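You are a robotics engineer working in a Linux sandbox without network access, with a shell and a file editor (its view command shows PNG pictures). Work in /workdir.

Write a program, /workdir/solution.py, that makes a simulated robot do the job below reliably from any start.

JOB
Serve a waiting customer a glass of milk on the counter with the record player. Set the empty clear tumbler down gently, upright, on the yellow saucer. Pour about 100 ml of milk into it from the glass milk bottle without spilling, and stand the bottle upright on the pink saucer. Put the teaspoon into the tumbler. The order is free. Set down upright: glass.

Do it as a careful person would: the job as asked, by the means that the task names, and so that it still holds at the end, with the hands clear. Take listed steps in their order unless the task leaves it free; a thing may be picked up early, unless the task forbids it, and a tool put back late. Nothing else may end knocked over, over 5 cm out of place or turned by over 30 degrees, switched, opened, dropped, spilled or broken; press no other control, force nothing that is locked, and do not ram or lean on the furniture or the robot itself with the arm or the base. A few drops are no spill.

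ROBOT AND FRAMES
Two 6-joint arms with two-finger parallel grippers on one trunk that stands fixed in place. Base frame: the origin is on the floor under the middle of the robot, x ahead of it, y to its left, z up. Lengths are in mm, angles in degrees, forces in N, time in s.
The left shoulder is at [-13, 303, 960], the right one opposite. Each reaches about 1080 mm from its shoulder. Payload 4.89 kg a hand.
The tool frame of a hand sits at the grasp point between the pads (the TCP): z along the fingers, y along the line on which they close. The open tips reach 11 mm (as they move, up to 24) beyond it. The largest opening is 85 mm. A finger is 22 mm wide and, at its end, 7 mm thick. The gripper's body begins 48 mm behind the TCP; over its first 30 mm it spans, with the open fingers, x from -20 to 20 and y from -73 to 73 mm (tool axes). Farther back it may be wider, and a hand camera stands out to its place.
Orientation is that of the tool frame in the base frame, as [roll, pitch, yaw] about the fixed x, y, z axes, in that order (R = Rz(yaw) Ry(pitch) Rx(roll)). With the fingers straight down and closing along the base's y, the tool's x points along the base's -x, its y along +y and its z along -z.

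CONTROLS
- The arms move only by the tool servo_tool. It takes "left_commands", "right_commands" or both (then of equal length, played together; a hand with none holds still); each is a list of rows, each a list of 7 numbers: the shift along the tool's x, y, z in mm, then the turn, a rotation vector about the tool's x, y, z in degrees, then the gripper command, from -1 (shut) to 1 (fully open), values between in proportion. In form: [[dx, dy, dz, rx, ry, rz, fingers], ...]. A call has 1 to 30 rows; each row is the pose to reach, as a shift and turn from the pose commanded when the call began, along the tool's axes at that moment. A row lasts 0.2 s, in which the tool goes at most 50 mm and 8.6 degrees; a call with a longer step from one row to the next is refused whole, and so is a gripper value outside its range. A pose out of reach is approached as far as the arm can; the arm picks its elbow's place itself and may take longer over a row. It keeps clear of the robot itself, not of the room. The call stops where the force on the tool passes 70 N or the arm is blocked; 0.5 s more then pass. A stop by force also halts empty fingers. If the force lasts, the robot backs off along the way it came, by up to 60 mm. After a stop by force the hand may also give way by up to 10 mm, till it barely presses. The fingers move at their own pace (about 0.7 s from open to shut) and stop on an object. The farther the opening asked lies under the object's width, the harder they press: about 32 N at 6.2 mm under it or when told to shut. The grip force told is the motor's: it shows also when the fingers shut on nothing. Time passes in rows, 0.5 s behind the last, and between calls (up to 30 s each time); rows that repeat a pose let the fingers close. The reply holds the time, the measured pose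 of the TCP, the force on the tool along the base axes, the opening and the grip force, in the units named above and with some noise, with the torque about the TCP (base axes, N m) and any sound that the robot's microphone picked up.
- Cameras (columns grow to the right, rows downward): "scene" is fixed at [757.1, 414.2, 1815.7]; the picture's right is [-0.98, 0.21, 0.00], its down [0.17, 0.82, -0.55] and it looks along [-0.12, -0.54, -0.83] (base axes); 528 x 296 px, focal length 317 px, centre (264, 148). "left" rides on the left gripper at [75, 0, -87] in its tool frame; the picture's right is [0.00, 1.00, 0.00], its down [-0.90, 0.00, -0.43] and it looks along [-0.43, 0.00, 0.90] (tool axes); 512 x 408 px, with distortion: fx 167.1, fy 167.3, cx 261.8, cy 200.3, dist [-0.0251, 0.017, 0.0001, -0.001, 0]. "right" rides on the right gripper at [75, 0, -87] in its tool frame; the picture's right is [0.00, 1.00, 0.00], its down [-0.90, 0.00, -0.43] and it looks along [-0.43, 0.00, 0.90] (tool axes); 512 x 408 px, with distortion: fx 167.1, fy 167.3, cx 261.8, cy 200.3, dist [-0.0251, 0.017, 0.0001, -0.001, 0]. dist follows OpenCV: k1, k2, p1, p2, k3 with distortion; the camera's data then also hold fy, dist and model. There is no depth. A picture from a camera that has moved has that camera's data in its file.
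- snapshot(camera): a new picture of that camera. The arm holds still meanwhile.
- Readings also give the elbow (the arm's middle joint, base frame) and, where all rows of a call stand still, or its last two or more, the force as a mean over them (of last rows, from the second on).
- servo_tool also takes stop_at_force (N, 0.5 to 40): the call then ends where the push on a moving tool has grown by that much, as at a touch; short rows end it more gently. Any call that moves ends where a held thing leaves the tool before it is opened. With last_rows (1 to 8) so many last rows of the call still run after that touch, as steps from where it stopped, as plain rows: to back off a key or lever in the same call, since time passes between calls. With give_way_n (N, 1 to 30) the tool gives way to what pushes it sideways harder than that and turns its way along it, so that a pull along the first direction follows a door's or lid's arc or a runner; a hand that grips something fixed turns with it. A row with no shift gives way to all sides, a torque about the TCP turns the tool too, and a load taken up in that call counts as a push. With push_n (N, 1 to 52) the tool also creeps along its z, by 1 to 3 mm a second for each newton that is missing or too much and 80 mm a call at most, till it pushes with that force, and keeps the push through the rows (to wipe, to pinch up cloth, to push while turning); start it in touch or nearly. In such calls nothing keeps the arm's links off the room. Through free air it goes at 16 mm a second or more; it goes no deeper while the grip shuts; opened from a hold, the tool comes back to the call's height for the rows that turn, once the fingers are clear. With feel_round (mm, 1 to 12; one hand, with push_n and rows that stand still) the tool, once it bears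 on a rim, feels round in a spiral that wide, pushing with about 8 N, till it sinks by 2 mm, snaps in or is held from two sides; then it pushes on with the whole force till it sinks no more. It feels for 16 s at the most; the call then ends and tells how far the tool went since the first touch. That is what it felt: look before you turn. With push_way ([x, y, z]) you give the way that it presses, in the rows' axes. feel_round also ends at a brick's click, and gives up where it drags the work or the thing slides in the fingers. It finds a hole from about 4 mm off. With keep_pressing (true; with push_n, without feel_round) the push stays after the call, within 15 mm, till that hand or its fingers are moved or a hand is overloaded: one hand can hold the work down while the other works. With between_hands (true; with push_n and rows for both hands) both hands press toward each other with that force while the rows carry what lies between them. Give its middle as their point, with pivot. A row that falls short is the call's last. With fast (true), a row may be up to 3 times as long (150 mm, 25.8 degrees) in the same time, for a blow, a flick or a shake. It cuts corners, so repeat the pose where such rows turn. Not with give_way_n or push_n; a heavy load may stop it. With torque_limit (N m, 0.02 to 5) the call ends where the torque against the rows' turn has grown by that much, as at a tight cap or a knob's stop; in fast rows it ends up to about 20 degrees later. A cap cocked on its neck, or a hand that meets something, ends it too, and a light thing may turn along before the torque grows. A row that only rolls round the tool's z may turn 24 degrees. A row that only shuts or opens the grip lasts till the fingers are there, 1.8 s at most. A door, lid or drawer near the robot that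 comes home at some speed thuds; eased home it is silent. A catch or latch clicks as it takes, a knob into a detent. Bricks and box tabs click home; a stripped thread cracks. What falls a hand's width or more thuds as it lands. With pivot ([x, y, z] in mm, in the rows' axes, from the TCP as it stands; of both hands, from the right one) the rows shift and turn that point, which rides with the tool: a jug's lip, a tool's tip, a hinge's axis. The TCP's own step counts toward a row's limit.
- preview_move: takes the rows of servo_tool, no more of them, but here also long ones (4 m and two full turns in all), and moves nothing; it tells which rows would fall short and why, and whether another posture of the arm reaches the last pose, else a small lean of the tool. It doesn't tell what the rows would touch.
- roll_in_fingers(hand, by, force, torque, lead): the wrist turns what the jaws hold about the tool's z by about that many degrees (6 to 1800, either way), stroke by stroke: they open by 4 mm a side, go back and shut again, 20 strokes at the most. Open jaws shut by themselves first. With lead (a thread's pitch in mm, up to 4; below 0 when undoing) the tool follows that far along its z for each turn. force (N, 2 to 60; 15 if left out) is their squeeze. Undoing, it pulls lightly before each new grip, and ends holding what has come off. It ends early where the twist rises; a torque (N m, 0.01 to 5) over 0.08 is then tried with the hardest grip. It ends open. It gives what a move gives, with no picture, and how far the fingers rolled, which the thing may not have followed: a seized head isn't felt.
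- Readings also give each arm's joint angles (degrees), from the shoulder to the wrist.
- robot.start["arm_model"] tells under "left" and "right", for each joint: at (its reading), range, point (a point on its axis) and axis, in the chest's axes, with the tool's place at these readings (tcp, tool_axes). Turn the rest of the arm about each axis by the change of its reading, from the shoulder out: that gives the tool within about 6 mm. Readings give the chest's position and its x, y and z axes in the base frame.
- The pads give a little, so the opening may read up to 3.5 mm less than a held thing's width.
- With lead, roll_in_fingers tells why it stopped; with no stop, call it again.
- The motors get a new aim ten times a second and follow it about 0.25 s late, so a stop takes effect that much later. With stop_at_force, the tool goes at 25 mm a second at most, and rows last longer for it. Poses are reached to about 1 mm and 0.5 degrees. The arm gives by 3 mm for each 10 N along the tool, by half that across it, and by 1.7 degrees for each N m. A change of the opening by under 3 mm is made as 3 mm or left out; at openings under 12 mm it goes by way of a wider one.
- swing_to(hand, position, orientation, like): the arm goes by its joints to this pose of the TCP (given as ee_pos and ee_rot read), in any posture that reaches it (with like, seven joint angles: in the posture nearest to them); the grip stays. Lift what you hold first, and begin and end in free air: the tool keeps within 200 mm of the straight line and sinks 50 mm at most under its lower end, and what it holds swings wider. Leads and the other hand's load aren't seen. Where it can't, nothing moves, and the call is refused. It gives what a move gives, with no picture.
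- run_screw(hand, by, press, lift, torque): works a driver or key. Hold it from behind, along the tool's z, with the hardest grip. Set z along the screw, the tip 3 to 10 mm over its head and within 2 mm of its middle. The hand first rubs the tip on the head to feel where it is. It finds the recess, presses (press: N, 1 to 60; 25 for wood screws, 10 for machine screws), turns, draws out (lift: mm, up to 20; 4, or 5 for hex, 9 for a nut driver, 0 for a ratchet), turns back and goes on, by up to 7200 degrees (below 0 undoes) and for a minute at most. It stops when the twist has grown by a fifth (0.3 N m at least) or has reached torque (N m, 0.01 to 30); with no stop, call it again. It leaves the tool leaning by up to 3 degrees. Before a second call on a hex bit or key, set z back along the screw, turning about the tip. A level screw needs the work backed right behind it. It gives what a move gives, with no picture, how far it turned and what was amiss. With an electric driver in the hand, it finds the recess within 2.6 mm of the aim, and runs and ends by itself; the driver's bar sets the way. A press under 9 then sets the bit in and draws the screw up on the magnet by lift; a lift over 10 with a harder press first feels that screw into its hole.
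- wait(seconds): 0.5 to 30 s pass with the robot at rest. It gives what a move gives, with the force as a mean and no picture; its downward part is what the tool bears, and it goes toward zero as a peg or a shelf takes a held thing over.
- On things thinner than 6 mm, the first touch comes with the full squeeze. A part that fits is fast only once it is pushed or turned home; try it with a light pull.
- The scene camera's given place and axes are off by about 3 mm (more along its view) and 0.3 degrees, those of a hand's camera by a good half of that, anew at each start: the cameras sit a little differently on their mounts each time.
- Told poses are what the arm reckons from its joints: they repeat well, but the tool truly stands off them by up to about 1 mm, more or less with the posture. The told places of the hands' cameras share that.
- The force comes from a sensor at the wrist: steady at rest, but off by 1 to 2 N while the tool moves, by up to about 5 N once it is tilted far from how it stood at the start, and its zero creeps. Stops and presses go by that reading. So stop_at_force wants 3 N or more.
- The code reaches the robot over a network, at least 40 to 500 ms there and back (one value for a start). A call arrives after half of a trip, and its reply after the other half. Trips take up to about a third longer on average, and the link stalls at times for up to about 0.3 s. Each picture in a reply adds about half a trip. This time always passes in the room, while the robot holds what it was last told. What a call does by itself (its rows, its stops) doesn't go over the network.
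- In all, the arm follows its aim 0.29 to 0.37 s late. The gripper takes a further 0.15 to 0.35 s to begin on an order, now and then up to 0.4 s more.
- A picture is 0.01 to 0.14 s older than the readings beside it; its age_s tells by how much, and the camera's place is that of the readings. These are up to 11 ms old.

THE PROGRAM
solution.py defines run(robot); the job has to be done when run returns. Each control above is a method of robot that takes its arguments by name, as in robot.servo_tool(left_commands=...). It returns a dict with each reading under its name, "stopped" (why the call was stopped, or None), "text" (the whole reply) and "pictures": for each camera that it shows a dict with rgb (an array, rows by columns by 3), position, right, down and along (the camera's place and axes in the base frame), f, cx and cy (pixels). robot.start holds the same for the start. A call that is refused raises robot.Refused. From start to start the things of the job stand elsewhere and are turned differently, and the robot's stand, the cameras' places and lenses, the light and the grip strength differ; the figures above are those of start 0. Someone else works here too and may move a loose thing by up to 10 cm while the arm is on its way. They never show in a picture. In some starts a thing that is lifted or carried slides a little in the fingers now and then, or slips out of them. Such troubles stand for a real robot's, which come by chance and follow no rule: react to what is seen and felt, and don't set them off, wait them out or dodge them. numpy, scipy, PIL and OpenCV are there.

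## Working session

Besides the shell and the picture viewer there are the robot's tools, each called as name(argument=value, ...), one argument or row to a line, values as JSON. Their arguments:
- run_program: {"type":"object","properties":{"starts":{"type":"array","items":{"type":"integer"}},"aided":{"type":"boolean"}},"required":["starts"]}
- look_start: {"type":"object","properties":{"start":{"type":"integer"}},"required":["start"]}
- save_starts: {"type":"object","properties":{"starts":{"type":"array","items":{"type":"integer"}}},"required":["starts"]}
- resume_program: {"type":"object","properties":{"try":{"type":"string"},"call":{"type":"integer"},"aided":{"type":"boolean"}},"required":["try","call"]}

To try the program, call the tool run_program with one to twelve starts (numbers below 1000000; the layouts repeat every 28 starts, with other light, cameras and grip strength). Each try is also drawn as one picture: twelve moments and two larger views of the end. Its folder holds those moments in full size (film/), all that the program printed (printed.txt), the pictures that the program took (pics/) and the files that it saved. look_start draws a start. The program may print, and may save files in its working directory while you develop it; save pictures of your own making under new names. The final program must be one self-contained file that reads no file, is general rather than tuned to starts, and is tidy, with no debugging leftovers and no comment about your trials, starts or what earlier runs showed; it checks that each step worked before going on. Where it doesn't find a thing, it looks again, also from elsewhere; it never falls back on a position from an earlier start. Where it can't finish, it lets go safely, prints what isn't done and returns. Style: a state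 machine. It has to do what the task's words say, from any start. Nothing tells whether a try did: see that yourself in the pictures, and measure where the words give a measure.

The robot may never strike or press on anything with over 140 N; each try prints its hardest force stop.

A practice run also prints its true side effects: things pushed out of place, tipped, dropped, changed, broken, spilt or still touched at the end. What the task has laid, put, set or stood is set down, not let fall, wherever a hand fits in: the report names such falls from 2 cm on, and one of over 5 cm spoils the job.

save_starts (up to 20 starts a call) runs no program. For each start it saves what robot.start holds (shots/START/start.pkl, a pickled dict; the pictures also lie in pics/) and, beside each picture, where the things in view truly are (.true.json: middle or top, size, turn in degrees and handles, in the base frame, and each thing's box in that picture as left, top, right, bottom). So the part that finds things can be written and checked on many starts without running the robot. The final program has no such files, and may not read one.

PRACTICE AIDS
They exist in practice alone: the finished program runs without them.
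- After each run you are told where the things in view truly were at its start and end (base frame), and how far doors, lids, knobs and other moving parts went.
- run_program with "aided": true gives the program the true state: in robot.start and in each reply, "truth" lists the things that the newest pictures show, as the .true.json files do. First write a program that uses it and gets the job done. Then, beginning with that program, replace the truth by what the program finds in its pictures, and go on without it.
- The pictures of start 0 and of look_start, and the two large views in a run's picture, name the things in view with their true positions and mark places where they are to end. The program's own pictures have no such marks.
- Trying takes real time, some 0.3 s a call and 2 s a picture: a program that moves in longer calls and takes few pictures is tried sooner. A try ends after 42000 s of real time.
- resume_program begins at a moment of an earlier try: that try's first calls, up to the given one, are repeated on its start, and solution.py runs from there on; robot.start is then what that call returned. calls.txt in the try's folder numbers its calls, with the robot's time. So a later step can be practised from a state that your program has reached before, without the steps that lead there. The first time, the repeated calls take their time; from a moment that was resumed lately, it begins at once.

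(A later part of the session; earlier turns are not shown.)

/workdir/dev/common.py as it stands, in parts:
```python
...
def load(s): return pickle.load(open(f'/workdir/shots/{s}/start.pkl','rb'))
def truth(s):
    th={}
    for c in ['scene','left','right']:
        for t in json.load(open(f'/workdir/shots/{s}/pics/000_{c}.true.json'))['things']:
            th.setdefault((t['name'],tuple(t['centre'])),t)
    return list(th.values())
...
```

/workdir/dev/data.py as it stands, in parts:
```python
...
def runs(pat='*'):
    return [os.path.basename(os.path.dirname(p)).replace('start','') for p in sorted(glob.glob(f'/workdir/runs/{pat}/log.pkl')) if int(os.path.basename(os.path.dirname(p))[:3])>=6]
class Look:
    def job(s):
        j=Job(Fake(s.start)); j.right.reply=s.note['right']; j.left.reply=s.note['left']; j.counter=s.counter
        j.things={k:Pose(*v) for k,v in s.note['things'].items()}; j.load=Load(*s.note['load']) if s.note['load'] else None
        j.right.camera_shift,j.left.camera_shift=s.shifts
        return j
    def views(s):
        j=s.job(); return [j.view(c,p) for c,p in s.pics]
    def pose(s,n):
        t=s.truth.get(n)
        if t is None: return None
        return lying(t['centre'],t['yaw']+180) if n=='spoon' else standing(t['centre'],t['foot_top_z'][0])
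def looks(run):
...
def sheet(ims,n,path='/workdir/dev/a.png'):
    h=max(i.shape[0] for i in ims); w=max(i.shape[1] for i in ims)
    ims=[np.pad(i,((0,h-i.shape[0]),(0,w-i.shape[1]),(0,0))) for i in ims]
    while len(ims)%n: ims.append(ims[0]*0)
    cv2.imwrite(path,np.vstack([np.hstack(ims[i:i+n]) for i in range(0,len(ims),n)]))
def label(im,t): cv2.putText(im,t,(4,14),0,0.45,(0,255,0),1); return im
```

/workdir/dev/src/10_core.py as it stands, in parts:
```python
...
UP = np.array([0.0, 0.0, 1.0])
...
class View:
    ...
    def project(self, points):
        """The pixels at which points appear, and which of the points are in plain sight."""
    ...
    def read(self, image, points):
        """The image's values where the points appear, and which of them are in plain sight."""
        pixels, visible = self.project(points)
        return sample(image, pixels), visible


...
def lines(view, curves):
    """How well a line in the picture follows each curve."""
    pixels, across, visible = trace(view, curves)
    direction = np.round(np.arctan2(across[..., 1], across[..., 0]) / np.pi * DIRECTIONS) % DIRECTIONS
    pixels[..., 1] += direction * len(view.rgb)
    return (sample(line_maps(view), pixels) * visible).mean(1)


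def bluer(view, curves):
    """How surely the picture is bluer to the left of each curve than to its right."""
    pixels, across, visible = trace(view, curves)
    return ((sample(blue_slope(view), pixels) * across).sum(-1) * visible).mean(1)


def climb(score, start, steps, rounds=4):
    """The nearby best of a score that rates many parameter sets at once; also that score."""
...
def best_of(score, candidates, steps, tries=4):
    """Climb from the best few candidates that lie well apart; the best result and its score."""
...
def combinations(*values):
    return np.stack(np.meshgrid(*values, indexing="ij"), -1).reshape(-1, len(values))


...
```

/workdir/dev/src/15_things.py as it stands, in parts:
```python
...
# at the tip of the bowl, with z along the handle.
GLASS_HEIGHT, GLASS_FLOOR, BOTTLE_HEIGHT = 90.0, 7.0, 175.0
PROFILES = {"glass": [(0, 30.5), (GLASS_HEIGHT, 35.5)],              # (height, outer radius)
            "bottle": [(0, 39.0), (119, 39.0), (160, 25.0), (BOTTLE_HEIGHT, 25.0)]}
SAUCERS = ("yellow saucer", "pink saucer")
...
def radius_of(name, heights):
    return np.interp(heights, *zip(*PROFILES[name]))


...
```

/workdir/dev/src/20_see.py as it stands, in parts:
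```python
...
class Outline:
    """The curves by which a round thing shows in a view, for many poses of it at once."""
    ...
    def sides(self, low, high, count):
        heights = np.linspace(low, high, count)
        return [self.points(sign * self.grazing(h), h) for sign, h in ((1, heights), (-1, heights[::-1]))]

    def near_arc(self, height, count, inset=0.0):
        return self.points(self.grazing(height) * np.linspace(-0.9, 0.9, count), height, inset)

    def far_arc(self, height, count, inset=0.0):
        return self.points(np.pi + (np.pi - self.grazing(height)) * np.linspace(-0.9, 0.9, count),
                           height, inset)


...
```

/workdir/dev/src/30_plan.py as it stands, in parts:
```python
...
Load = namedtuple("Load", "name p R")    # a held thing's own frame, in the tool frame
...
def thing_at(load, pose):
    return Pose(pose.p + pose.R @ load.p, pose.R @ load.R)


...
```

View /workdir/dev/a.png

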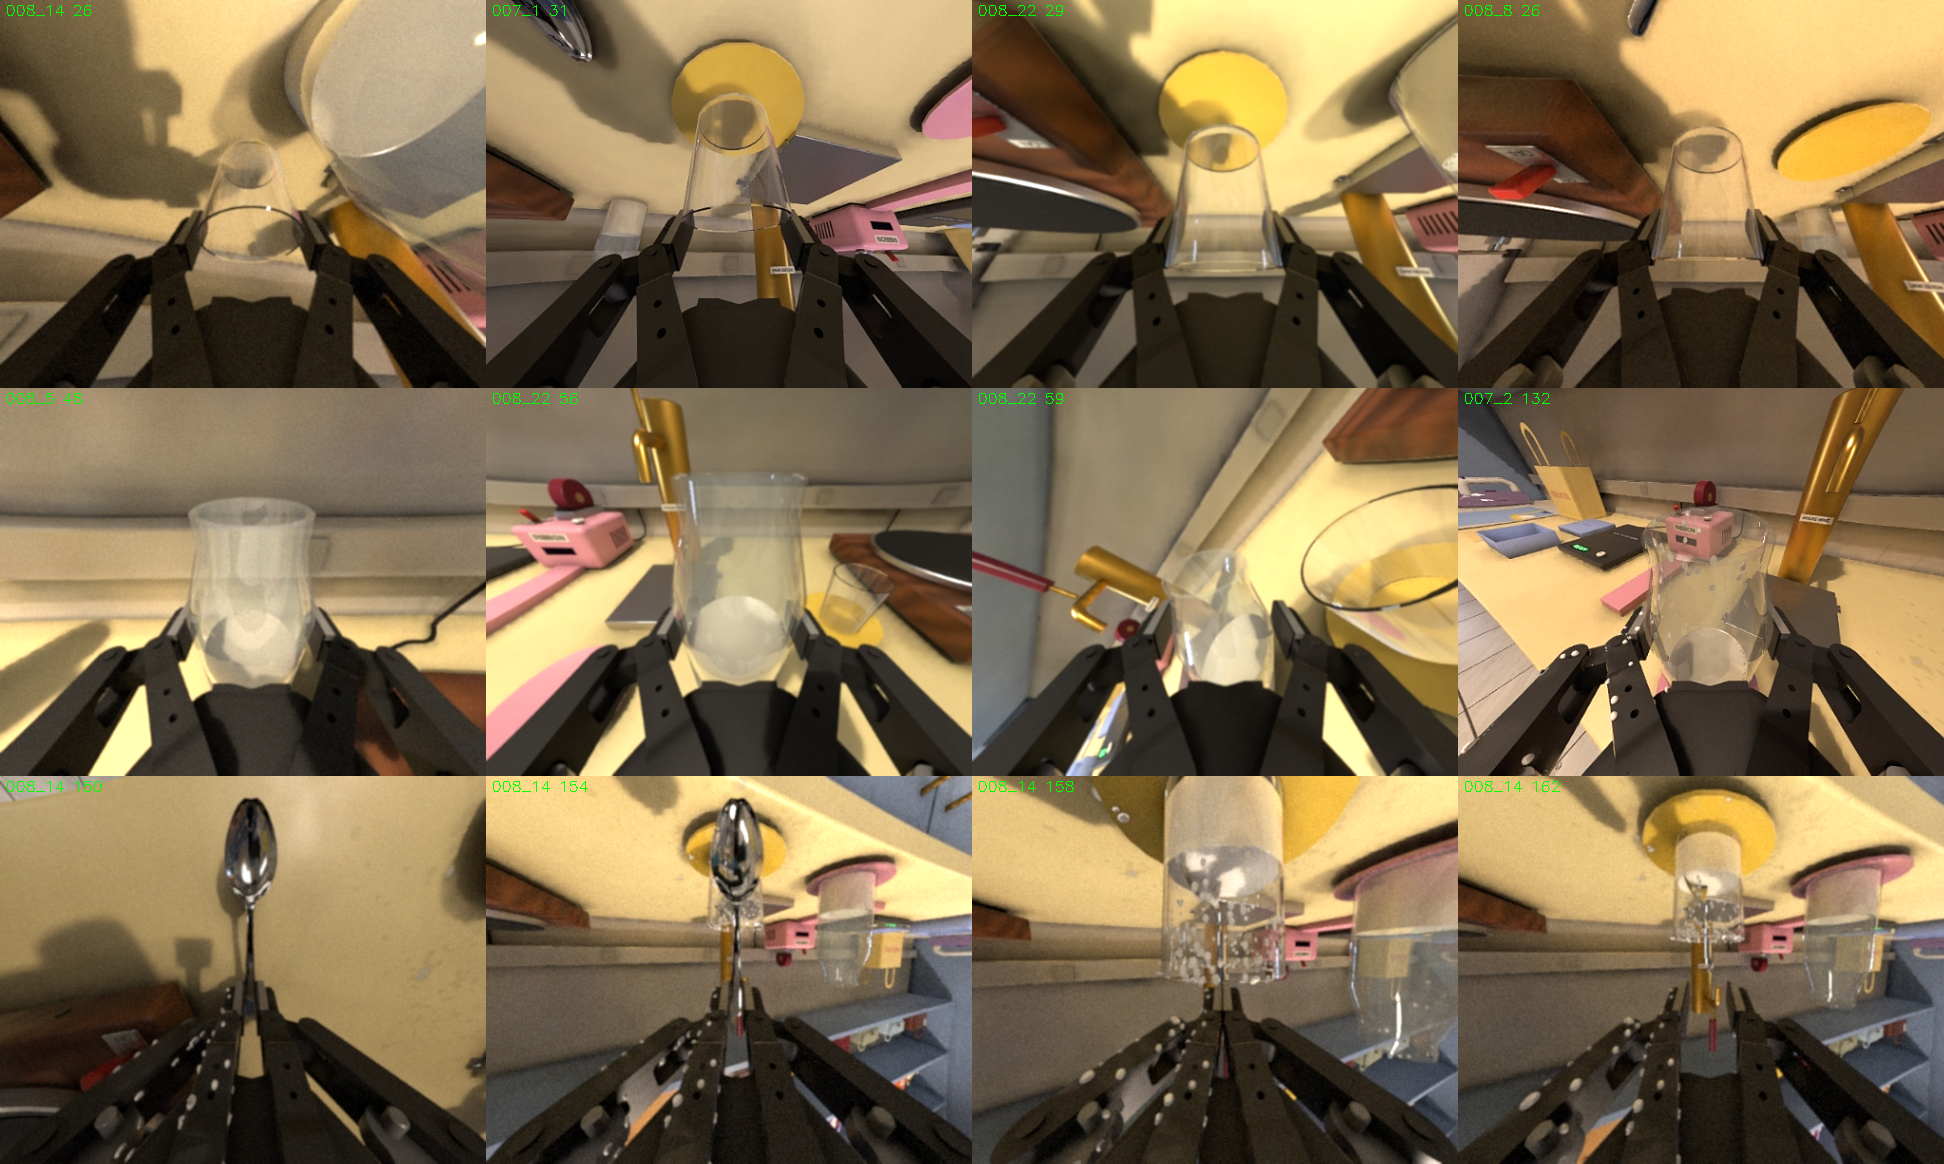

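```bash
cd /workdir/dev; export OMP_NUM_THREADS=1 OPENBLAS_NUM_THREADS=1; cat > t12.py <<'E'
from data import *
np.set_printoptions(precision=1,suppress=True,linewidth=200)
def held_like(name,view,feet,axes):
    sh=Outline(name,view,feet,axes)
    if name=='glass':
        curves=[*sh.sides(5,80,12),sh.near_arc(90,15,1),sh.far_arc(90,15,1),sh.near_arc(0,11),sh.far_arc(7,11,2),sh.near_arc(7,11,2)]
        return np.array([1,1,1,1,1,1,0.5])@[lines(view,c) for c in curves]
    curves=[*sh.sides(60,117,8),*sh.sides(121,158,8),*sh.sides(161,174,5)]
    return sum(0.15*bluer(view,c)+0.6*lines(view,c) for c in curves)+lines(view,sh.near_arc(175,15))+lines(view,sh.far_arc(175,15))+0.5*lines(view,sh.near_arc(119,15))
def fit(name,view,load,pose):
    def loads(m):
        R=Rotation.from_rotvec(np.radians(np.c_[0*m[:,2],m[:,2],m[:,3]] if m.shape[1]>3 else m[:,2:3]*[0,1,0])).as_matrix()
        ax=load.R[:,2]; out=np.cross(ax,[0,1,0]); out=out*np.sign(out[2])
        return np.einsum('nij,nj->ni',R,load.p-m[:,:1]*ax+m[:,1:2]*out),R@load.R
    def score(m):
        p,R=loads(m); return held_like(name,view,pose.p+p@pose.R.T,R[:,:,2]@pose.R.T)
    s0=climb(score,[0,0,0],[.5,.5,.5],2)[1]
    m,s=best_of(score,combinations(np.arange(-6,50,1.5),np.arange(-12,17,2.),np.arange(-15,15.1,1.5)),[.75,1,.75],6)
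    p,R=loads(m[None]); return Load(name,p[0],R[0]),m,s,s0
ims=[]
for run in (sys.argv[1:] or runs()[1:]):
    ls=looks(run); base=None
    for l in ls:
        j=l.job()
        if not j.load or j.load.name=='spoon': base=None; continue
        nm=j.load.name
        if base is None or base.name!=nm: base=j.load
        v=l.views()[0]; P=j.right.pose; t=time.time(); ld,m,s,s0=fit(nm,v,base,P); t=time.time()-t
        th=thing_at(ld,P); h={'glass':45,'bottle':87.5}[nm]; tr=l.truth[nm]
        print(run.ljust(7),'%3d'%l.i,l.state[0][:8].ljust(8),nm.ljust(6),'m',m,'err',P.R.T@(th.p+h*th.R[:,2]-tr['centre']),'tilt %.1f/%s'%(np.degrees(np.arccos(th.R[2,2])),tr['tilt']),'s %.2f s0 %.2f  %.1fs'%(s,s0,t),flush=True)
E
python3 t12.py 007_0 007_1 007_2 008_14 008_2 > o1.txt & python3 t12.py 008_20 008_22 008_3 008_4 008_5 008_8 > o2.txt; wait; cat o1.txt o2.txt | sort -k4,4 -s
```

```text
008_14   54 tip      bottle m [ 9.5  9.1 12.6] err [-2.5  0.2 11.8] tilt 54.7/54 s 0.63 s0 0.41  0.5s
008_14  109 tip      bottle m [39.9 -1.2  6.5] err [-36.1  -0.    9.3] tilt 76.3/76 s 0.58 s0 0.42  0.6s
008_2    54 tip      bottle m [ 0.5 -4.   3. ] err [ 0.5  0.5 -2.8] tilt 53.9/54 s 0.73 s0 0.32  0.6s
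008_2   117 tip      bottle m [ 2.7 -4.1  3.8] err [-0.8 -0.2 -2.1] tilt 79.1/79 s 0.66 s0 0.44  0.6s
008_20   54 tip      bottle m [ 0.2 -1.8  1.5] err [ 0.3 -0.2 -3.4] tilt 53.4/53 s 0.82 s0 0.81  0.6s
008_20  109 tip      bottle m [-0.9  2.   4.7] err [ 2.1 -0.8  0.3] tilt 76.5/76 s 0.79 s0 0.48  0.6s
008_22   59 tip      bottle m [54.  14.8 12.4] err [ 1.5 -6.1 21.1] tilt 54.1/42 s 0.49 s0 0.07  0.6s
008_3    54 tip      bottle m [-0.8 -3.6  2.9] err [ 0.2 -0.3 -3.6] tilt 53.9/54 s 0.90 s0 0.52  0.6s
008_3   117 tip      bottle m [-2.9 -0.5  5.5] err [ 2.8  0.5 -0.3] tilt 78.9/79 s 0.65 s0 0.35  0.6s
008_4    54 tip      bottle m [-0.1 -4.   2.3] err [-0.8  0.5 -4.8] tilt 54.0/54 s 0.96 s0 0.77  0.6s
008_4   109 tip      bottle m [ 1.5 -4.9  2.1] err [-0.4 -0.2 -5. ] tilt 76.3/76 s 0.74 s0 0.51  0.6s
007_0    49 pour     bottle m [-1.3 -2.4  2.9] err [ 1.1 -0.3 -2.4] tilt 2.7/0 s 0.83 s0 0.71  0.5s
007_0   116 pour     bottle m [-0.8 -2.6  3.5] err [ 0.4  0.2 -2.7] tilt 3.3/0 s 0.73 s0 0.70  0.6s
007_0   133 pour     bottle m [-2.  -0.9 -0.8] err [ 2.  -0.1 -0.8] tilt 0.8/0 s 0.75 s0 0.75  0.6s
007_1    53 pour     bottle m [-0.3 -2.1  1. ] err [ 0.8  0.1 -2.5] tilt 1.2/0 s 0.94 s0 0.94  0.6s
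007_1   108 pour     bottle m [ 0.7 -2.6  0.9] err [ 0.3 -0.2 -2.8] tilt 1.0/0 s 0.93 s0 0.92  0.6s
007_1   125 pour     bottle m [ 0.5 -2.6  0.7] err [ 0.3 -0.3 -3.3] tilt 1.0/1 s 0.95 s0 0.94  0.6s
007_2    49 pour     bottle m [ 8.3 -4.6  6.6] err [ 1.2 -0.  -2.7] tilt 6.7/4 s 0.67 s0 0.29  0.6s
007_2   112 pour     bottle m [ 7.8 -5.6  5.9] err [ 1.3 -0.7 -3.3] tilt 5.8/3 s 0.76 s0 0.42  0.6s
007_2   129 pour     bottle m [ 7.8 -5.4  5.8] err [ 1.3 -0.1 -3. ] tilt 5.9/4 s 0.72 s0 0.36  0.6s
008_14   51 pour     bottle m [ 1.1 -4.  -4.9] err [ 0.6 -0.2 -3.9] tilt 4.7/0 s 0.62 s0 0.53  0.6s
008_14  106 pour     bottle m [1.5 6.8 2.8] err [2.3 0.1 6.5] tilt 2.9/0 s 0.52 s0 0.55  0.6s
008_14  125 pour     bottle m [ 1.7 -1.5  5. ] err [ 0.5  0.1 -1.8] tilt 5.1/0 s 0.62 s0 0.57  0.6s
008_2    51 pour     bottle m [-2.2 -5.5 -0.8] err [ 1.2  0.1 -6.2] tilt 0.6/0 s 0.70 s0 0.40  0.6s
008_2   114 pour     bottle m [-0.9 -3.5  4.8] err [ 3.6 -0.2 -2.1] tilt 4.7/0 s 0.69 s0 0.51  0.6s
008_2   133 pour     bottle m [-1.5 -4.6  2.5] err [ 3.9  0.1 -3.2] tilt 2.6/1 s 0.73 s0 0.55  0.6s
008_20   51 pour     bottle m [ 0.  -2.9  1. ] err [-0.5 -0.8 -3.9] tilt 1.1/0 s 0.77 s0 0.56  0.6s
008_20  106 pour     bottle m [-0.9  0.1  4. ] err [ 1.4 -0.6 -0.8] tilt 4.2/0 s 0.74 s0 0.51  0.6s
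008_20  125 pour     bottle m [1.3 0.1 4.6] err [-0.8 -0.3 -0.5] tilt 4.6/0 s 0.68 s0 0.67  0.6s
008_22   56 pour     bottle m [-0.9 -1.8  3. ] err [ 0.2  0.1 -1.7] tilt 3.2/0 s 0.77 s0 0.49  0.6s
008_3    51 pour     bottle m [-1.3 -4.6  1.3] err [ 0.8 -0.2 -4.1] tilt 1.5/1 s 0.79 s0 0.53  0.6s
008_3   114 pour     bottle m [-4.6  7.8 10.8] err [ 6.  -0.6  7.1] tilt 10.9/0 s 0.74 s0 0.41  0.6s
008_3   133 pour     bottle m [-0.8 -3.1  3.2] err [ 0.2  0.3 -3. ] tilt 3.2/0 s 0.80 s0 0.48  0.6s
008_4    51 pour     bottle m [-0.6 -4.6  1.1] err [ 0.   0.2 -4.9] tilt 1.2/0 s 0.96 s0 0.38  0.5s
008_4   106 pour     bottle m [ 0.4 -3.2  0.8] err [ 1.   0.2 -3.4] tilt 0.7/0 s 0.76 s0 0.61  0.6s
008_4   125 pour     bottle m [ 0.8 -4.2  0.8] err [ 0.9  0.1 -3.8] tilt 0.9/1 s 0.76 s0 0.60  0.6s
007_0   136 put_on   bottle m [ 0.  -1.4  4.9] err [-0.   0.3 -0.6] tilt 4.8/0 s 0.75 s0 0.36  0.6s
007_1   128 put_on   bottle m [ 0.7 -2.4  0.7] err [-0.3 -1.1 -1.9] tilt 0.5/0 s 0.83 s0 0.83  0.6s
007_2   132 put_on   bottle m [16.9  1.   6.6] err [ 1.3 -0.2  5.4] tilt 6.7/5 s 0.62 s0 0.30  0.6s
008_14  128 put_on   bottle m [-0.1  9.  -0.1] err [ 3.3 -0.1  7.8] tilt 0.3/0 s 0.54 s0 0.46  0.6s
008_2   136 put_on   bottle m [ 1.2 -3.4  4. ] err [ 1.  -0.6 -1.5] tilt 3.9/0 s 0.72 s0 0.54  0.6s
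008_2   141 put_on   bottle m [ 1.4 -3.5  4.3] err [ 0.4 -0.3 -1.3] tilt 4.2/0 s 0.59 s0 0.51  0.6s
008_20  128 put_on   bottle m [0.3 6.5 0.1] err [ 0.4 -1.2  4.6] tilt 0.3/0 s 0.62 s0 0.51  0.6s
008_3   136 put_on   bottle m [-1.1 -4.8  1.7] err [ 0.5 -0.7 -4.6] tilt 1.9/1 s 0.79 s0 0.48  0.6s
008_4   128 put_on   bottle m [ 0.7 -3.5  0.6] err [ 0.4  0.9 -4.1] tilt 0.6/0 s 0.70 s0 0.69  0.6s
007_0    27 put_on   glass  m [-1.6 -2.  -1.4] err [ 0.6  0.2 -2.2] tilt 1.2/0 s 0.71 s0 0.68  0.5s
007_1    31 put_on   glass  m [26.  -2.2  0.1] err [-1.   2.5  2.3] tilt 0.0/2 s 0.62 s0 0.17  0.5s
007_2    27 put_on   glass  m [-1.9 -2.4 -1.4] err [ 0.5 -0.  -2.5] tilt 1.2/0 s 0.77 s0 0.73  0.5s
008_14   29 put_on   glass  m [15.6  3.5 -0.4] err [-0.7 -0.   2.2] tilt 0.4/0 s 0.72 s0 0.28  0.5s
008_2    29 put_on   glass  m [-1.8 -2.2 -0.8] err [ 0.3 -0.8 -2.4] tilt 1.2/0 s 0.76 s0 0.75  0.4s
008_20   29 put_on   glass  m [-1.4 -2.  -1.5] err [ 0.2  1.1 -1.6] tilt 1.3/0 s 0.65 s0 0.68  0.4s
008_22   29 put_on   glass  m [-3.2 -2.8  6.3] err [-1.  -0.1 -2.5] tilt 6.1/3 s 0.74 s0 0.67  0.5s
008_22   34 put_on   glass  m [-1.7 -2.9  3.6] err [-0.8 -0.3 -0.4] tilt 3.8/4 s 0.75 s0 0.65  0.4s
008_3    29 put_on   glass  m [-1.4 -1.4  0.1] err [ 0.4 -0.1 -1.9] tilt 0.3/0 s 0.69 s0 0.61  0.4s
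008_4    29 put_on   glass  m [-1.7 -0.1 -0.8] err [-0.7 -1.7 -1.6] tilt 0.8/0 s 0.95 s0 0.94  0.5s
008_5    29 put_on   glass  m [-1.2  1.2 -0.2] err [-0.4 -0.6 -0.9] tilt 0.5/1 s 0.78 s0 0.70  0.4s
008_14   48 grasp_an bottle m [ 2.   1.2 10.7] err [-0.5 -0.2  1.2] tilt 10.7/0 s 0.66 s0 0.46  0.6s
008_2    48 grasp_an bottle m [-1.5 -3.8  2. ] err [ 1.1  0.  -3.9] tilt 1.9/0 s 1.06 s0 0.53  0.6s
008_20   48 grasp_an bottle m [-0.8 -2.5 -0.1] err [ 0.1 -1.  -3.3] tilt 0.1/0 s 0.73 s0 0.75  0.5s
008_22   53 grasp_an bottle m [16.   0.4 17.8] err [-12.9  -0.6   7.2] tilt 17.8/0 s 0.80 s0 0.38  0.6s
008_3    48 grasp_an bottle m [-1.4 -4.1  2.1] err [ 1.  -0.1 -4. ] tilt 2.1/0 s 0.98 s0 0.64  0.6s
008_4    48 grasp_an bottle m [-0.7 -3.2  1.2] err [ 0.8  0.8 -3.9] tilt 1.2/0 s 0.93 s0 0.92  0.6s
008_5    48 grasp_an bottle m [-0.2  0.5  2. ] err [ 1.6 -0.2  1.6] tilt 2.0/0 s 0.73 s0 0.73  0.5s
008_14   26 grasp_an glass  m [13.7  2.2 -1.4] err [-0.6  0.2 -0.4] tilt 1.3/1 s 0.68 s0 0.28  0.4s
008_2    26 grasp_an glass  m [-2.2 -2.4 -0.8] err [ 0.4 -0.4 -3.3] tilt 0.6/1 s 0.84 s0 0.82  0.4s
008_20   26 grasp_an glass  m [-1.  -3.1 -1.6] err [ 0.5  1.2 -1.9] tilt 1.6/0 s 0.89 s0 0.74  0.5s
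008_22   26 grasp_an glass  m [-1.2 -2.2 -1.4] err [ 0.6  0.  -2.2] tilt 1.4/0 s 0.80 s0 0.79  0.4s
008_3    26 grasp_an glass  m [-1.3 -1.2 -0.7] err [ 0.5 -0.2 -1.7] tilt 0.7/0 s 0.89 s0 0.89  0.5s
008_4    26 grasp_an glass  m [-2.2 -1.5 -1.5] err [-0.6 -1.9 -2.2] tilt 1.5/0 s 0.91 s0 0.89  0.4s
008_5    26 grasp_an glass  m [-0.3  0.6  1.1] err [ 0.1 -0.2  0.2] tilt 1.2/0 s 0.73 s0 0.72  0.5s
008_8    26 grasp_an glass  m [-0.6 -0.6 -1.2] err [-0.2  0.4 -0.4] tilt 1.2/0 s 0.77 s0 0.77  0.4s
```

```bash
cd /workdir/dev; export OMP_NUM_THREADS=1 OPENBLAS_NUM_THREADS=1; cat > t13.py <<'E'
from data import *
ims=[]
for a in sys.argv[1:]:
    run,i=a.split(':'); l=[l for l in looks(run) if l.i==int(i)][0]; v=l.views()[0]; sc=2.6
    c=np.array(l.truth['bottle']['centre'],float); j=l.job(); ax=thing_at(j.load,j.right.pose).R[:,2]
    sh=Outline('bottle',v,(c-87.5*ax)[None],ax)
    g=v.rgb[50:350,170:350,::-1]; g=np.clip((g-np.percentile(g,20)*.8)*200/(np.percentile(g,85)-np.percentile(g,20)*.8),0,255).astype(np.uint8)
    im=cv2.resize(g,None,fx=sc,fy=sc,interpolation=cv2.INTER_CUBIC)
    for cv in [*sh.sides(0,175,50),sh.near_arc(175,15),sh.far_arc(175,15),sh.near_arc(119,15),sh.near_arc(160,9),sh.near_arc(0,15),sh.far_arc(0,15)]:
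        for u in (v.project(cv[0])[0]-[170,50]+.5)*sc: cv2.circle(im,(int(u[0]),int(u[1])),1,(0,0,255),-1)
    ims.append(label(im,a))
sheet(ims,4)
E
python3 t13.py 008_4:48 008_2:48 008_3:51 008_14:48 008_22:53 008_14:106 008_3:114 008_20:54
```

```text
(no output)
```

View /workdir/dev/a.png

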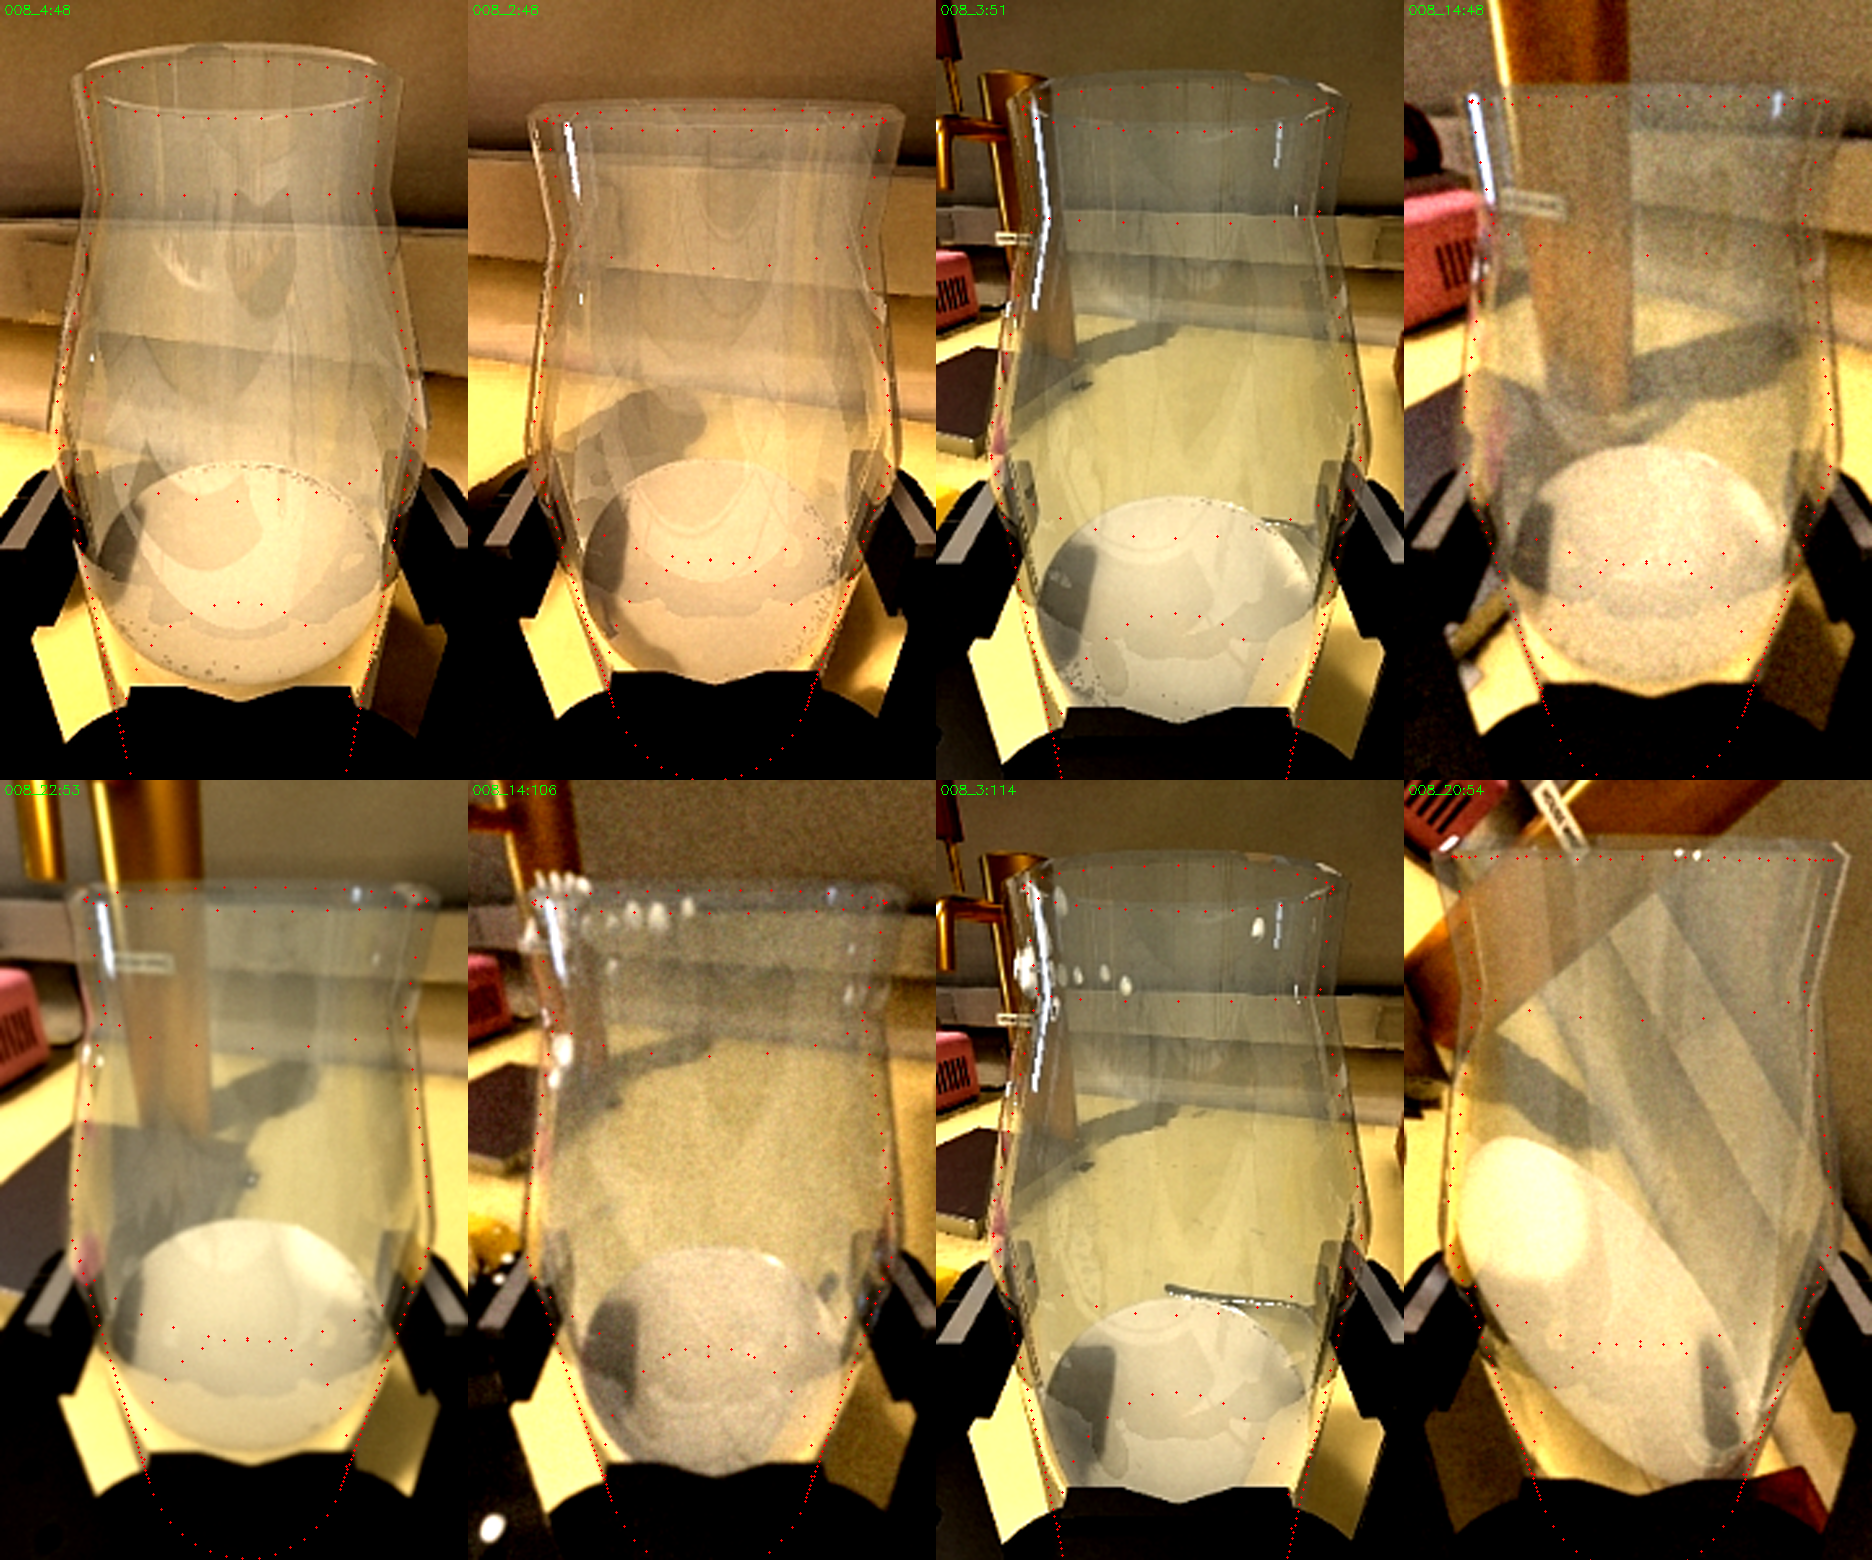

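```bash
cd /workdir/dev; export OMP_NUM_THREADS=1 OPENBLAS_NUM_THREADS=1; cat > t14.py <<'E'
from data import *
np.set_printoptions(precision=2,suppress=True,linewidth=220)
D=[];G=[]
for run in runs()[1:]:
    for l in looks(run):
        j=l.job()
        if j.load and j.load.name=='bottle' and l.state[0] in('grasp_and_lift','pour') and l.truth['bottle']['tilt']<1 and (l.state[0]!='pour' or l.i<60):
            D.append((l.views()[0],np.array(l.truth['bottle']['centre'],float)-87.5*UP))
        if l.state[0]=='line_up' and l.state[1]=='take_bottle': D.append((l.views()[0],l.pose('bottle').p))
        if j.load and j.load.name=='glass' and l.truth['glass']['tilt']<1: G.append((l.views()[0],np.array(l.truth['glass']['centre'],float)-45*UP))
print(len(D),len(G))
def prof(name,D,hs,rs):
  for h in hs:
    o=[]
    for f in(lines,bluer):
        S=[]
        for r in rs:
            r0=radius_of(name,h); old=PROFILES[name]; PROFILES[name]=[(a,b+r) for a,b in old]
            S.append(np.mean([f(v,c)[0] for v,p in D for c in Outline(name,v,p[None],UP).sides(h-3,h+3,3)])); PROFILES[name]=old
        S=np.array(S); o.append('%s r %.1f s %.2f'%(f.__name__,r0+rs[S.argmax()],S.max()))
    print(name,h,*o)
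rs=np.arange(-4,5,.25)
prof('bottle',D,[20,50,70,100,110,115,120,125,130,140,150,155,160,165,171],rs)
prof('glass',G,[10,30,50,70,84],rs)
for name,DD,H in(('bottle',D,175),('glass',G,90),('glass',G,0),('glass',G,7)):
  for arc in('near_arc','far_arc'):
    for f in(lines,bluer):
        def sc(m): return np.mean([f(v,getattr(Outline(name,v,np.tile(p,(len(m),1)),UP),arc)(m[:,:1],15,m[:,1:])) for v,p in DD],0)*(-1 if f is bluer and 0 else 1)
        print(name,H,arc,f.__name__,best_of(sc,combinations(np.arange(H-3,H+4,1.),np.arange(-4,4,1.)),[.5,.5]))
E
python3 t14.py
```

```text
24 13
bottle 20 lines r 35.2 s 0.07 bluer r 41.5 s 0.22
bottle 50 lines r 39.2 s 0.12 bluer r 35.0 s 0.30
bottle 70 lines r 40.2 s 0.06 bluer r 35.2 s 0.31
bottle 100 lines r 40.2 s 0.10 bluer r 40.5 s 0.29
bottle 110 lines r 40.2 s 0.10 bluer r 37.5 s 0.17
bottle 115 lines r 40.2 s 0.10 bluer r 37.5 s 0.16
bottle 120 lines r 39.9 s 0.12 bluer r 41.4 s 0.21
bottle 125 lines r 38.2 s 0.15 bluer r 39.7 s 0.29
bottle 130 lines r 36.7 s 0.15 bluer r 38.0 s 0.32
bottle 140 lines r 33.8 s 0.13 bluer r 33.8 s 0.33
bottle 150 lines r 30.2 s 0.12 bluer r 30.4 s 0.42
bottle 155 lines r 28.7 s 0.12 bluer r 29.0 s 0.45
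bottle 160 lines r 27.2 s 0.11 bluer r 27.2 s 0.45
bottle 165 lines r 27.5 s 0.10 bluer r 27.2 s 0.41
bottle 171 lines r 27.0 s 0.11 bluer r 27.2 s 0.36
glass 10 lines r 31.1 s 0.14 bluer r 32.6 s 0.26
glass 30 lines r 33.4 s 0.12 bluer r 33.9 s 0.28
glass 50 lines r 33.8 s 0.11 bluer r 33.0 s 0.21
glass 70 lines r 34.9 s 0.10 bluer r 35.9 s 0.42
glass 84 lines r 37.7 s 0.01 bluer r 36.4 s 0.02
bottle 175 near_arc lines (array([176.  ,  -1.94]), np.float32(0.08536398))
bottle 175 near_arc bluer (array([173.88,  -0.19]), np.float64(0.03999728492958784))
bottle 175 far_arc lines (array([176.44,   1.06]), np.float32(0.110393085))
bottle 175 far_arc bluer (array([176.75,   1.31]), np.float64(0.3963687778626365))
glass 90 near_arc lines (array([90.88,  1.31]), np.float32(0.10766867))
glass 90 near_arc bluer (array([91.94,  3.  ]), np.float64(0.17661108055545116))
glass 90 far_arc lines (array([91.25,  2.12]), np.float32(0.068054765))
glass 90 far_arc bluer (array([90.75,  1.  ]), np.float64(0.0718272536696423))
glass 0 near_arc lines (array([ 2.75, -0.56]), np.float32(0.15594769))
glass 0 near_arc bluer (array([-0.38, -0.62]), np.float64(0.4246650772181104))
glass 0 far_arc lines (array([5.94, 1.69]), np.float32(0.17669407))
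glass 0 far_arc bluer (array([4.69, 2.44]), np.float64(0.10245466705009666))
glass 7 near_arc lines (array([ 2.75, -0.56]), np.float32(0.15594769))
glass 7 near_arc bluer (array([ 3.69, -1.25]), np.float64(0.4161498260474328))
glass 7 far_arc lines (array([5.94, 1.69]), np.float32(0.17669407))
glass 7 far_arc bluer (array([ 7.62, -1.81]), np.float64(0.1816301040228097))
```

```bash
cd /workdir/dev; export OMP_NUM_THREADS=1 OPENBLAS_NUM_THREADS=1; python3 - <<'E'
s=open('src/15_things.py').read()
s=s.replace('90.0, 7.0, 175.0','90.5, 6.0, 176.0').replace('[(0, 30.5), (GLASS_HEIGHT, 35.5)],  ','[(0, 30.8), (GLASS_HEIGHT, 35.8)],  ').replace('[(0, 39.0), (119, 39.0), (160, 25.0), (BOTTLE_HEIGHT, 25.0)]','[(0, 40.0), (119.5, 40.0), (160, 27.2), (BOTTLE_HEIGHT, 27.2)]')
open('src/15_things.py','w').write(s)
s=open('t12.py').read()
a=s.index("    if name=='glass'"); b=s.index('def fit')
s=s[:a]+'''    if name=='glass':
        out=[*sh.sides(5,80,12),sh.near_arc(0,11)]; rest=[sh.near_arc(91,15,1.3),sh.far_arc(91,15,1.5),sh.far_arc(6,11,1.7),sh.near_arc(2.7,11)]
        return sum(lines(view,c) for c in out[:2]+rest)+0.3*sum(bluer(view,c) for c in out)
    curves=[*sh.sides(60,117,8),*sh.sides(122,158,8),*sh.sides(161,174,5)]
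    n,f=sh.near_arc(176,15,-0.5),sh.far_arc(176,15,1)
    return sum(w*(0.5*bluer(view,c)+0.6*lines(view,c)) for w,c in zip([.6,.6,1,1,.8,.8],curves))+lines(view,n)+lines(view,f)+0.7*np.maximum(bluer(view,f),-bluer(view,n))
'''+s[b:]
s=s.replace("print(run","if nm=='bottle' or np.abs(m).max()>2.5: print(run")
open('t12.py','w').write(s)
E
python3 t12.py 007_0 007_1 007_2 008_14 008_2 > o1.txt & python3 t12.py 008_20 008_22 008_3 008_4 008_5 008_8 > o2.txt; wait; cat o1.txt o2.txt | sort -k4,4 -s
```

```text
008_14   54 tip      bottle m [ 3.7 -8.4 -6.3] err [-2.5  0.2 -8.3] tilt 54.1/54 s 1.21 s0 0.91  0.6s
008_14  109 tip      bottle m [ 1.2 -0.9 -0.5] err [ 0.8 -0.1 -1.5] tilt 76.2/76 s 1.18 s0 1.18  0.6s
008_2    54 tip      bottle m [ 1.3 -4.1 -0.4] err [-0.4  0.5 -2.9] tilt 53.9/54 s 1.38 s0 1.15  0.6s
008_2   117 tip      bottle m [ 1.9 -3.6  0.2] err [ 0.1 -0.2 -2. ] tilt 79.1/79 s 1.24 s0 1.08  0.5s
008_20   54 tip      bottle m [ 2.6 -6.  -5.2] err [-2.7 -0.2 -7.6] tilt 53.6/53 s 1.55 s0 1.47  0.6s
008_20  109 tip      bottle m [0.2 6.5 3.8] err [ 2.  -0.8  4.9] tilt 76.4/76 s 1.49 s0 1.44  0.6s
008_22   59 tip      bottle m [50.2 16.  -5.2] err [-3.9 -6.1  7.2] tilt 53.4/42 s 0.71 s0 0.28  0.5s
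008_3    54 tip      bottle m [-0.6  0.   0.8] err [ 0.  -0.3  0. ] tilt 53.8/54 s 1.61 s0 1.61  0.6s
008_3   117 tip      bottle m [-0.7  0.4  1.6] err [0.5 0.5 0.7] tilt 78.9/79 s 1.39 s0 1.38  0.6s
008_4    54 tip      bottle m [ 0.4 -0.6 -0.2] err [-1.3  0.5 -1.5] tilt 54.0/54 s 1.95 s0 1.95  0.6s
008_4   109 tip      bottle m [ 1.3 -0.8  0. ] err [-0.2 -0.2 -0.9] tilt 76.3/76 s 1.51 s0 1.47  0.6s
007_0    49 pour     bottle m [-0.8  1.   0.4] err [ 1.2 -0.3  1.1] tilt 0.2/0 s 1.47 s0 1.47  0.5s
007_0   116 pour     bottle m [-0.6 -1.9 -0.8] err [ 0.2  0.2 -1.9] tilt 1.0/0 s 1.40 s0 1.34  0.5s
007_0   133 pour     bottle m [-0.8 -1.9 -0.6] err [ 0.7 -0.1 -1.6] tilt 0.6/0 s 1.48 s0 1.47  0.6s
007_1    53 pour     bottle m [0.  2.9 0. ] err [0.5 0.1 2.5] tilt 0.3/0 s 1.68 s0 1.64  0.6s
007_1   108 pour     bottle m [ 2.2 -2.  -3.2] err [-1.2 -0.2 -2.3] tilt 3.1/0 s 1.69 s0 1.55  0.6s
007_1   125 pour     bottle m [ 1.5  0.8 -0.9] err [-0.7 -0.3  0.1] tilt 0.7/1 s 1.73 s0 1.73  0.6s
007_2    49 pour     bottle m [  7.1  16.1 -12.9] err [ 1.6 -0.  14.8] tilt 12.8/4 s 1.19 s0 0.61  0.6s
007_2   112 pour     bottle m [ 9.8 -2.8  3.8] err [ 0.  -0.7 -0.3] tilt 3.7/3 s 1.30 s0 0.67  0.6s
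007_2   129 pour     bottle m [ 9.3 -5.1  3.5] err [-0.1 -0.2 -2.8] tilt 3.6/4 s 1.28 s0 0.72  0.6s
008_14   51 pour     bottle m [ 5.  17.   5.2] err [ 2.3 -0.2 17.8] tilt 5.4/0 s 1.28 s0 1.13  0.5s
008_14  106 pour     bottle m [ 0.6  8.  -1.1] err [2.7 0.1 7.6] tilt 1.2/0 s 1.17 s0 0.93  0.6s
008_14  125 pour     bottle m [ 5.8 18.   6.3] err [ 2.   0.1 18.1] tilt 6.4/0 s 1.28 s0 1.16  0.6s
008_2    51 pour     bottle m [-0.9 -2.6 -1.4] err [ 0.4  0.1 -3.2] tilt 1.2/0 s 1.52 s0 1.52  0.6s
008_2   114 pour     bottle m [ 2.1 -3.9  0.8] err [ 0.6 -0.2 -1.9] tilt 0.7/0 s 1.44 s0 1.04  0.6s
008_2   133 pour     bottle m [ 1.6 -4.6 -1.4] err [ 1.   0.1 -2.7] tilt 1.3/1 s 1.51 s0 1.32  0.6s
008_20   51 pour     bottle m [0.1 6.8 4.1] err [ 1.8 -0.8  5.5] tilt 4.2/0 s 1.60 s0 1.50  0.6s
008_20  106 pour     bottle m [0.2 5.6 3.9] err [ 1.6 -0.6  4.8] tilt 4.1/0 s 1.43 s0 1.28  0.6s
008_20  125 pour     bottle m [-0.1  6.6  3.8] err [ 2.1 -0.3  5.4] tilt 3.7/0 s 1.51 s0 1.37  0.6s
008_22   56 pour     bottle m [ 2.2 16.5  4.1] err [ 1.7  0.1 16.7] tilt 4.3/0 s 1.52 s0 1.41  0.6s
008_3    51 pour     bottle m [-0.7  0.   0.5] err [ 0.3 -0.2  0.5] tilt 0.7/1 s 1.47 s0 1.46  0.6s
008_3   114 pour     bottle m [-0.4  0.   0.3] err [-0.  -0.6  0.2] tilt 0.4/0 s 1.38 s0 1.37  0.6s
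008_3   133 pour     bottle m [-0.7  0.5  0.6] err [0.2 0.3 0.6] tilt 0.6/0 s 1.41 s0 1.40  0.6s
008_4    51 pour     bottle m [ 0.  -0.4 -1. ] err [-0.5  0.2 -0.6] tilt 0.9/0 s 1.76 s0 1.76  0.6s
008_4   106 pour     bottle m [ 2.5 -4.5 -4.6] err [-1.   0.2 -4.9] tilt 4.7/0 s 1.57 s0 1.44  0.6s
008_4   125 pour     bottle m [ 2.1 -2.2 -1.6] err [-0.3  0.1 -1.9] tilt 1.5/1 s 1.42 s0 1.19  0.6s
007_0   136 put_on   bottle m [-0.8 -2.5 -0.5] err [ 0.3  0.3 -1.9] tilt 0.6/0 s 1.41 s0 1.41  0.6s
007_1   128 put_on   bottle m [ 0.4  4.5 -0.1] err [ 0.  -1.1  5. ] tilt 0.2/0 s 1.39 s0 0.73  0.6s
007_2   132 put_on   bottle m [27.3  9.2  1.2] err [-8.1 -0.3 13.9] tilt 1.3/5 s 0.94 s0 0.32  0.6s
008_14  128 put_on   bottle m [ 1.4  2.2 -0.9] err [ 0.5 -0.1  1.4] tilt 1.1/0 s 1.09 s0 0.66  0.6s
008_2   136 put_on   bottle m [14.8  4.2  6.7] err [-9.8 -0.6  9.8] tilt 6.6/0 s 1.17 s0 0.98  0.6s
008_2   141 put_on   bottle m [ 2.2 15.2 -0.1] err [ 2.7 -0.3 17.2] tilt 0.2/0 s 1.16 s0 0.62  0.5s
008_20  128 put_on   bottle m [0.  7.1 4. ] err [ 1.5 -1.2  5.1] tilt 3.7/0 s 0.95 s0 0.72  0.5s
008_3   136 put_on   bottle m [-0.9 12.8  2.4] err [ 1.1 -0.7 12.9] tilt 2.6/1 s 1.50 s0 1.43  0.6s
008_4   128 put_on   bottle m [ 1.8 -1.4 -4.3] err [-0.8  0.9 -2.2] tilt 4.3/0 s 1.36 s0 1.33  0.6s
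007_1    31 put_on   glass  m [37.4  0.5 -2.4] err [ 2.   2.5 14.5] tilt 2.5/2 s 0.68 s0 0.32  0.5s
008_14   29 put_on   glass  m [14.  1. -1.] err [ 0.7 -0.   0. ] tilt 1.0/0 s 1.10 s0 0.76  0.5s
008_22   29 put_on   glass  m [-1.1 -5.   2.2] err [ 1.  -0.1 -1.3] tilt 2.0/3 s 1.12 s0 1.02  0.5s
008_22   34 put_on   glass  m [-1.3 -5.2  2.2] err [ 0.8 -0.3 -1.3] tilt 2.4/4 s 1.14 s0 1.01  0.5s
008_14   48 grasp_an bottle m [-0.1 12.6 -5.4] err [ 1.1 -0.2 11.9] tilt 5.4/0 s 1.15 s0 0.92  0.6s
008_2    48 grasp_an bottle m [-0.1  2.   1.8] err [0.9 0.  2. ] tilt 1.7/0 s 1.87 s0 1.85  0.6s
008_20   48 grasp_an bottle m [-0.9 19.6  1.8] err [ 4.7 -1.  18.4] tilt 1.8/0 s 1.45 s0 1.37  0.6s
008_22   53 grasp_an bottle m [0.4 2.6 1.4] err [ 0.4 -0.6  2.3] tilt 1.4/0 s 1.39 s0 1.37  0.5s
008_3    48 grasp_an bottle m [-0.2 -1.8 -0.9] err [-0.1 -0.1 -1.7] tilt 0.9/0 s 1.65 s0 1.63  0.5s
008_4    48 grasp_an bottle m [0.  0.1 0.3] err [ 0.1  0.8 -0.5] tilt 0.2/0 s 1.74 s0 1.73  0.6s
008_5    48 grasp_an bottle m [1.8 4.6 0.6] err [ 0.3 -0.2  5.7] tilt 0.6/0 s 1.30 s0 1.18  0.6s
008_14   26 grasp_an glass  m [14.2  1.6 -1. ] err [ 0.4  0.2 -0.1] tilt 1.0/1 s 0.91 s0 0.73  0.5s
008_20   26 grasp_an glass  m [ 0.2 -2.8 -1.1] err [ 1.1  1.2 -0.9] tilt 1.1/0 s 1.11 s0 1.11  0.5s
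008_22   26 grasp_an glass  m [-0.3 -3.  -1.3] err [ 1.8 -0.  -1.9] tilt 1.3/0 s 1.09 s0 1.04  0.5s
008_3    26 grasp_an glass  m [-1.8 -3.8 -3.1] err [ 1.4 -0.2 -2.9] tilt 3.1/0 s 1.26 s0 1.22  0.5s
```

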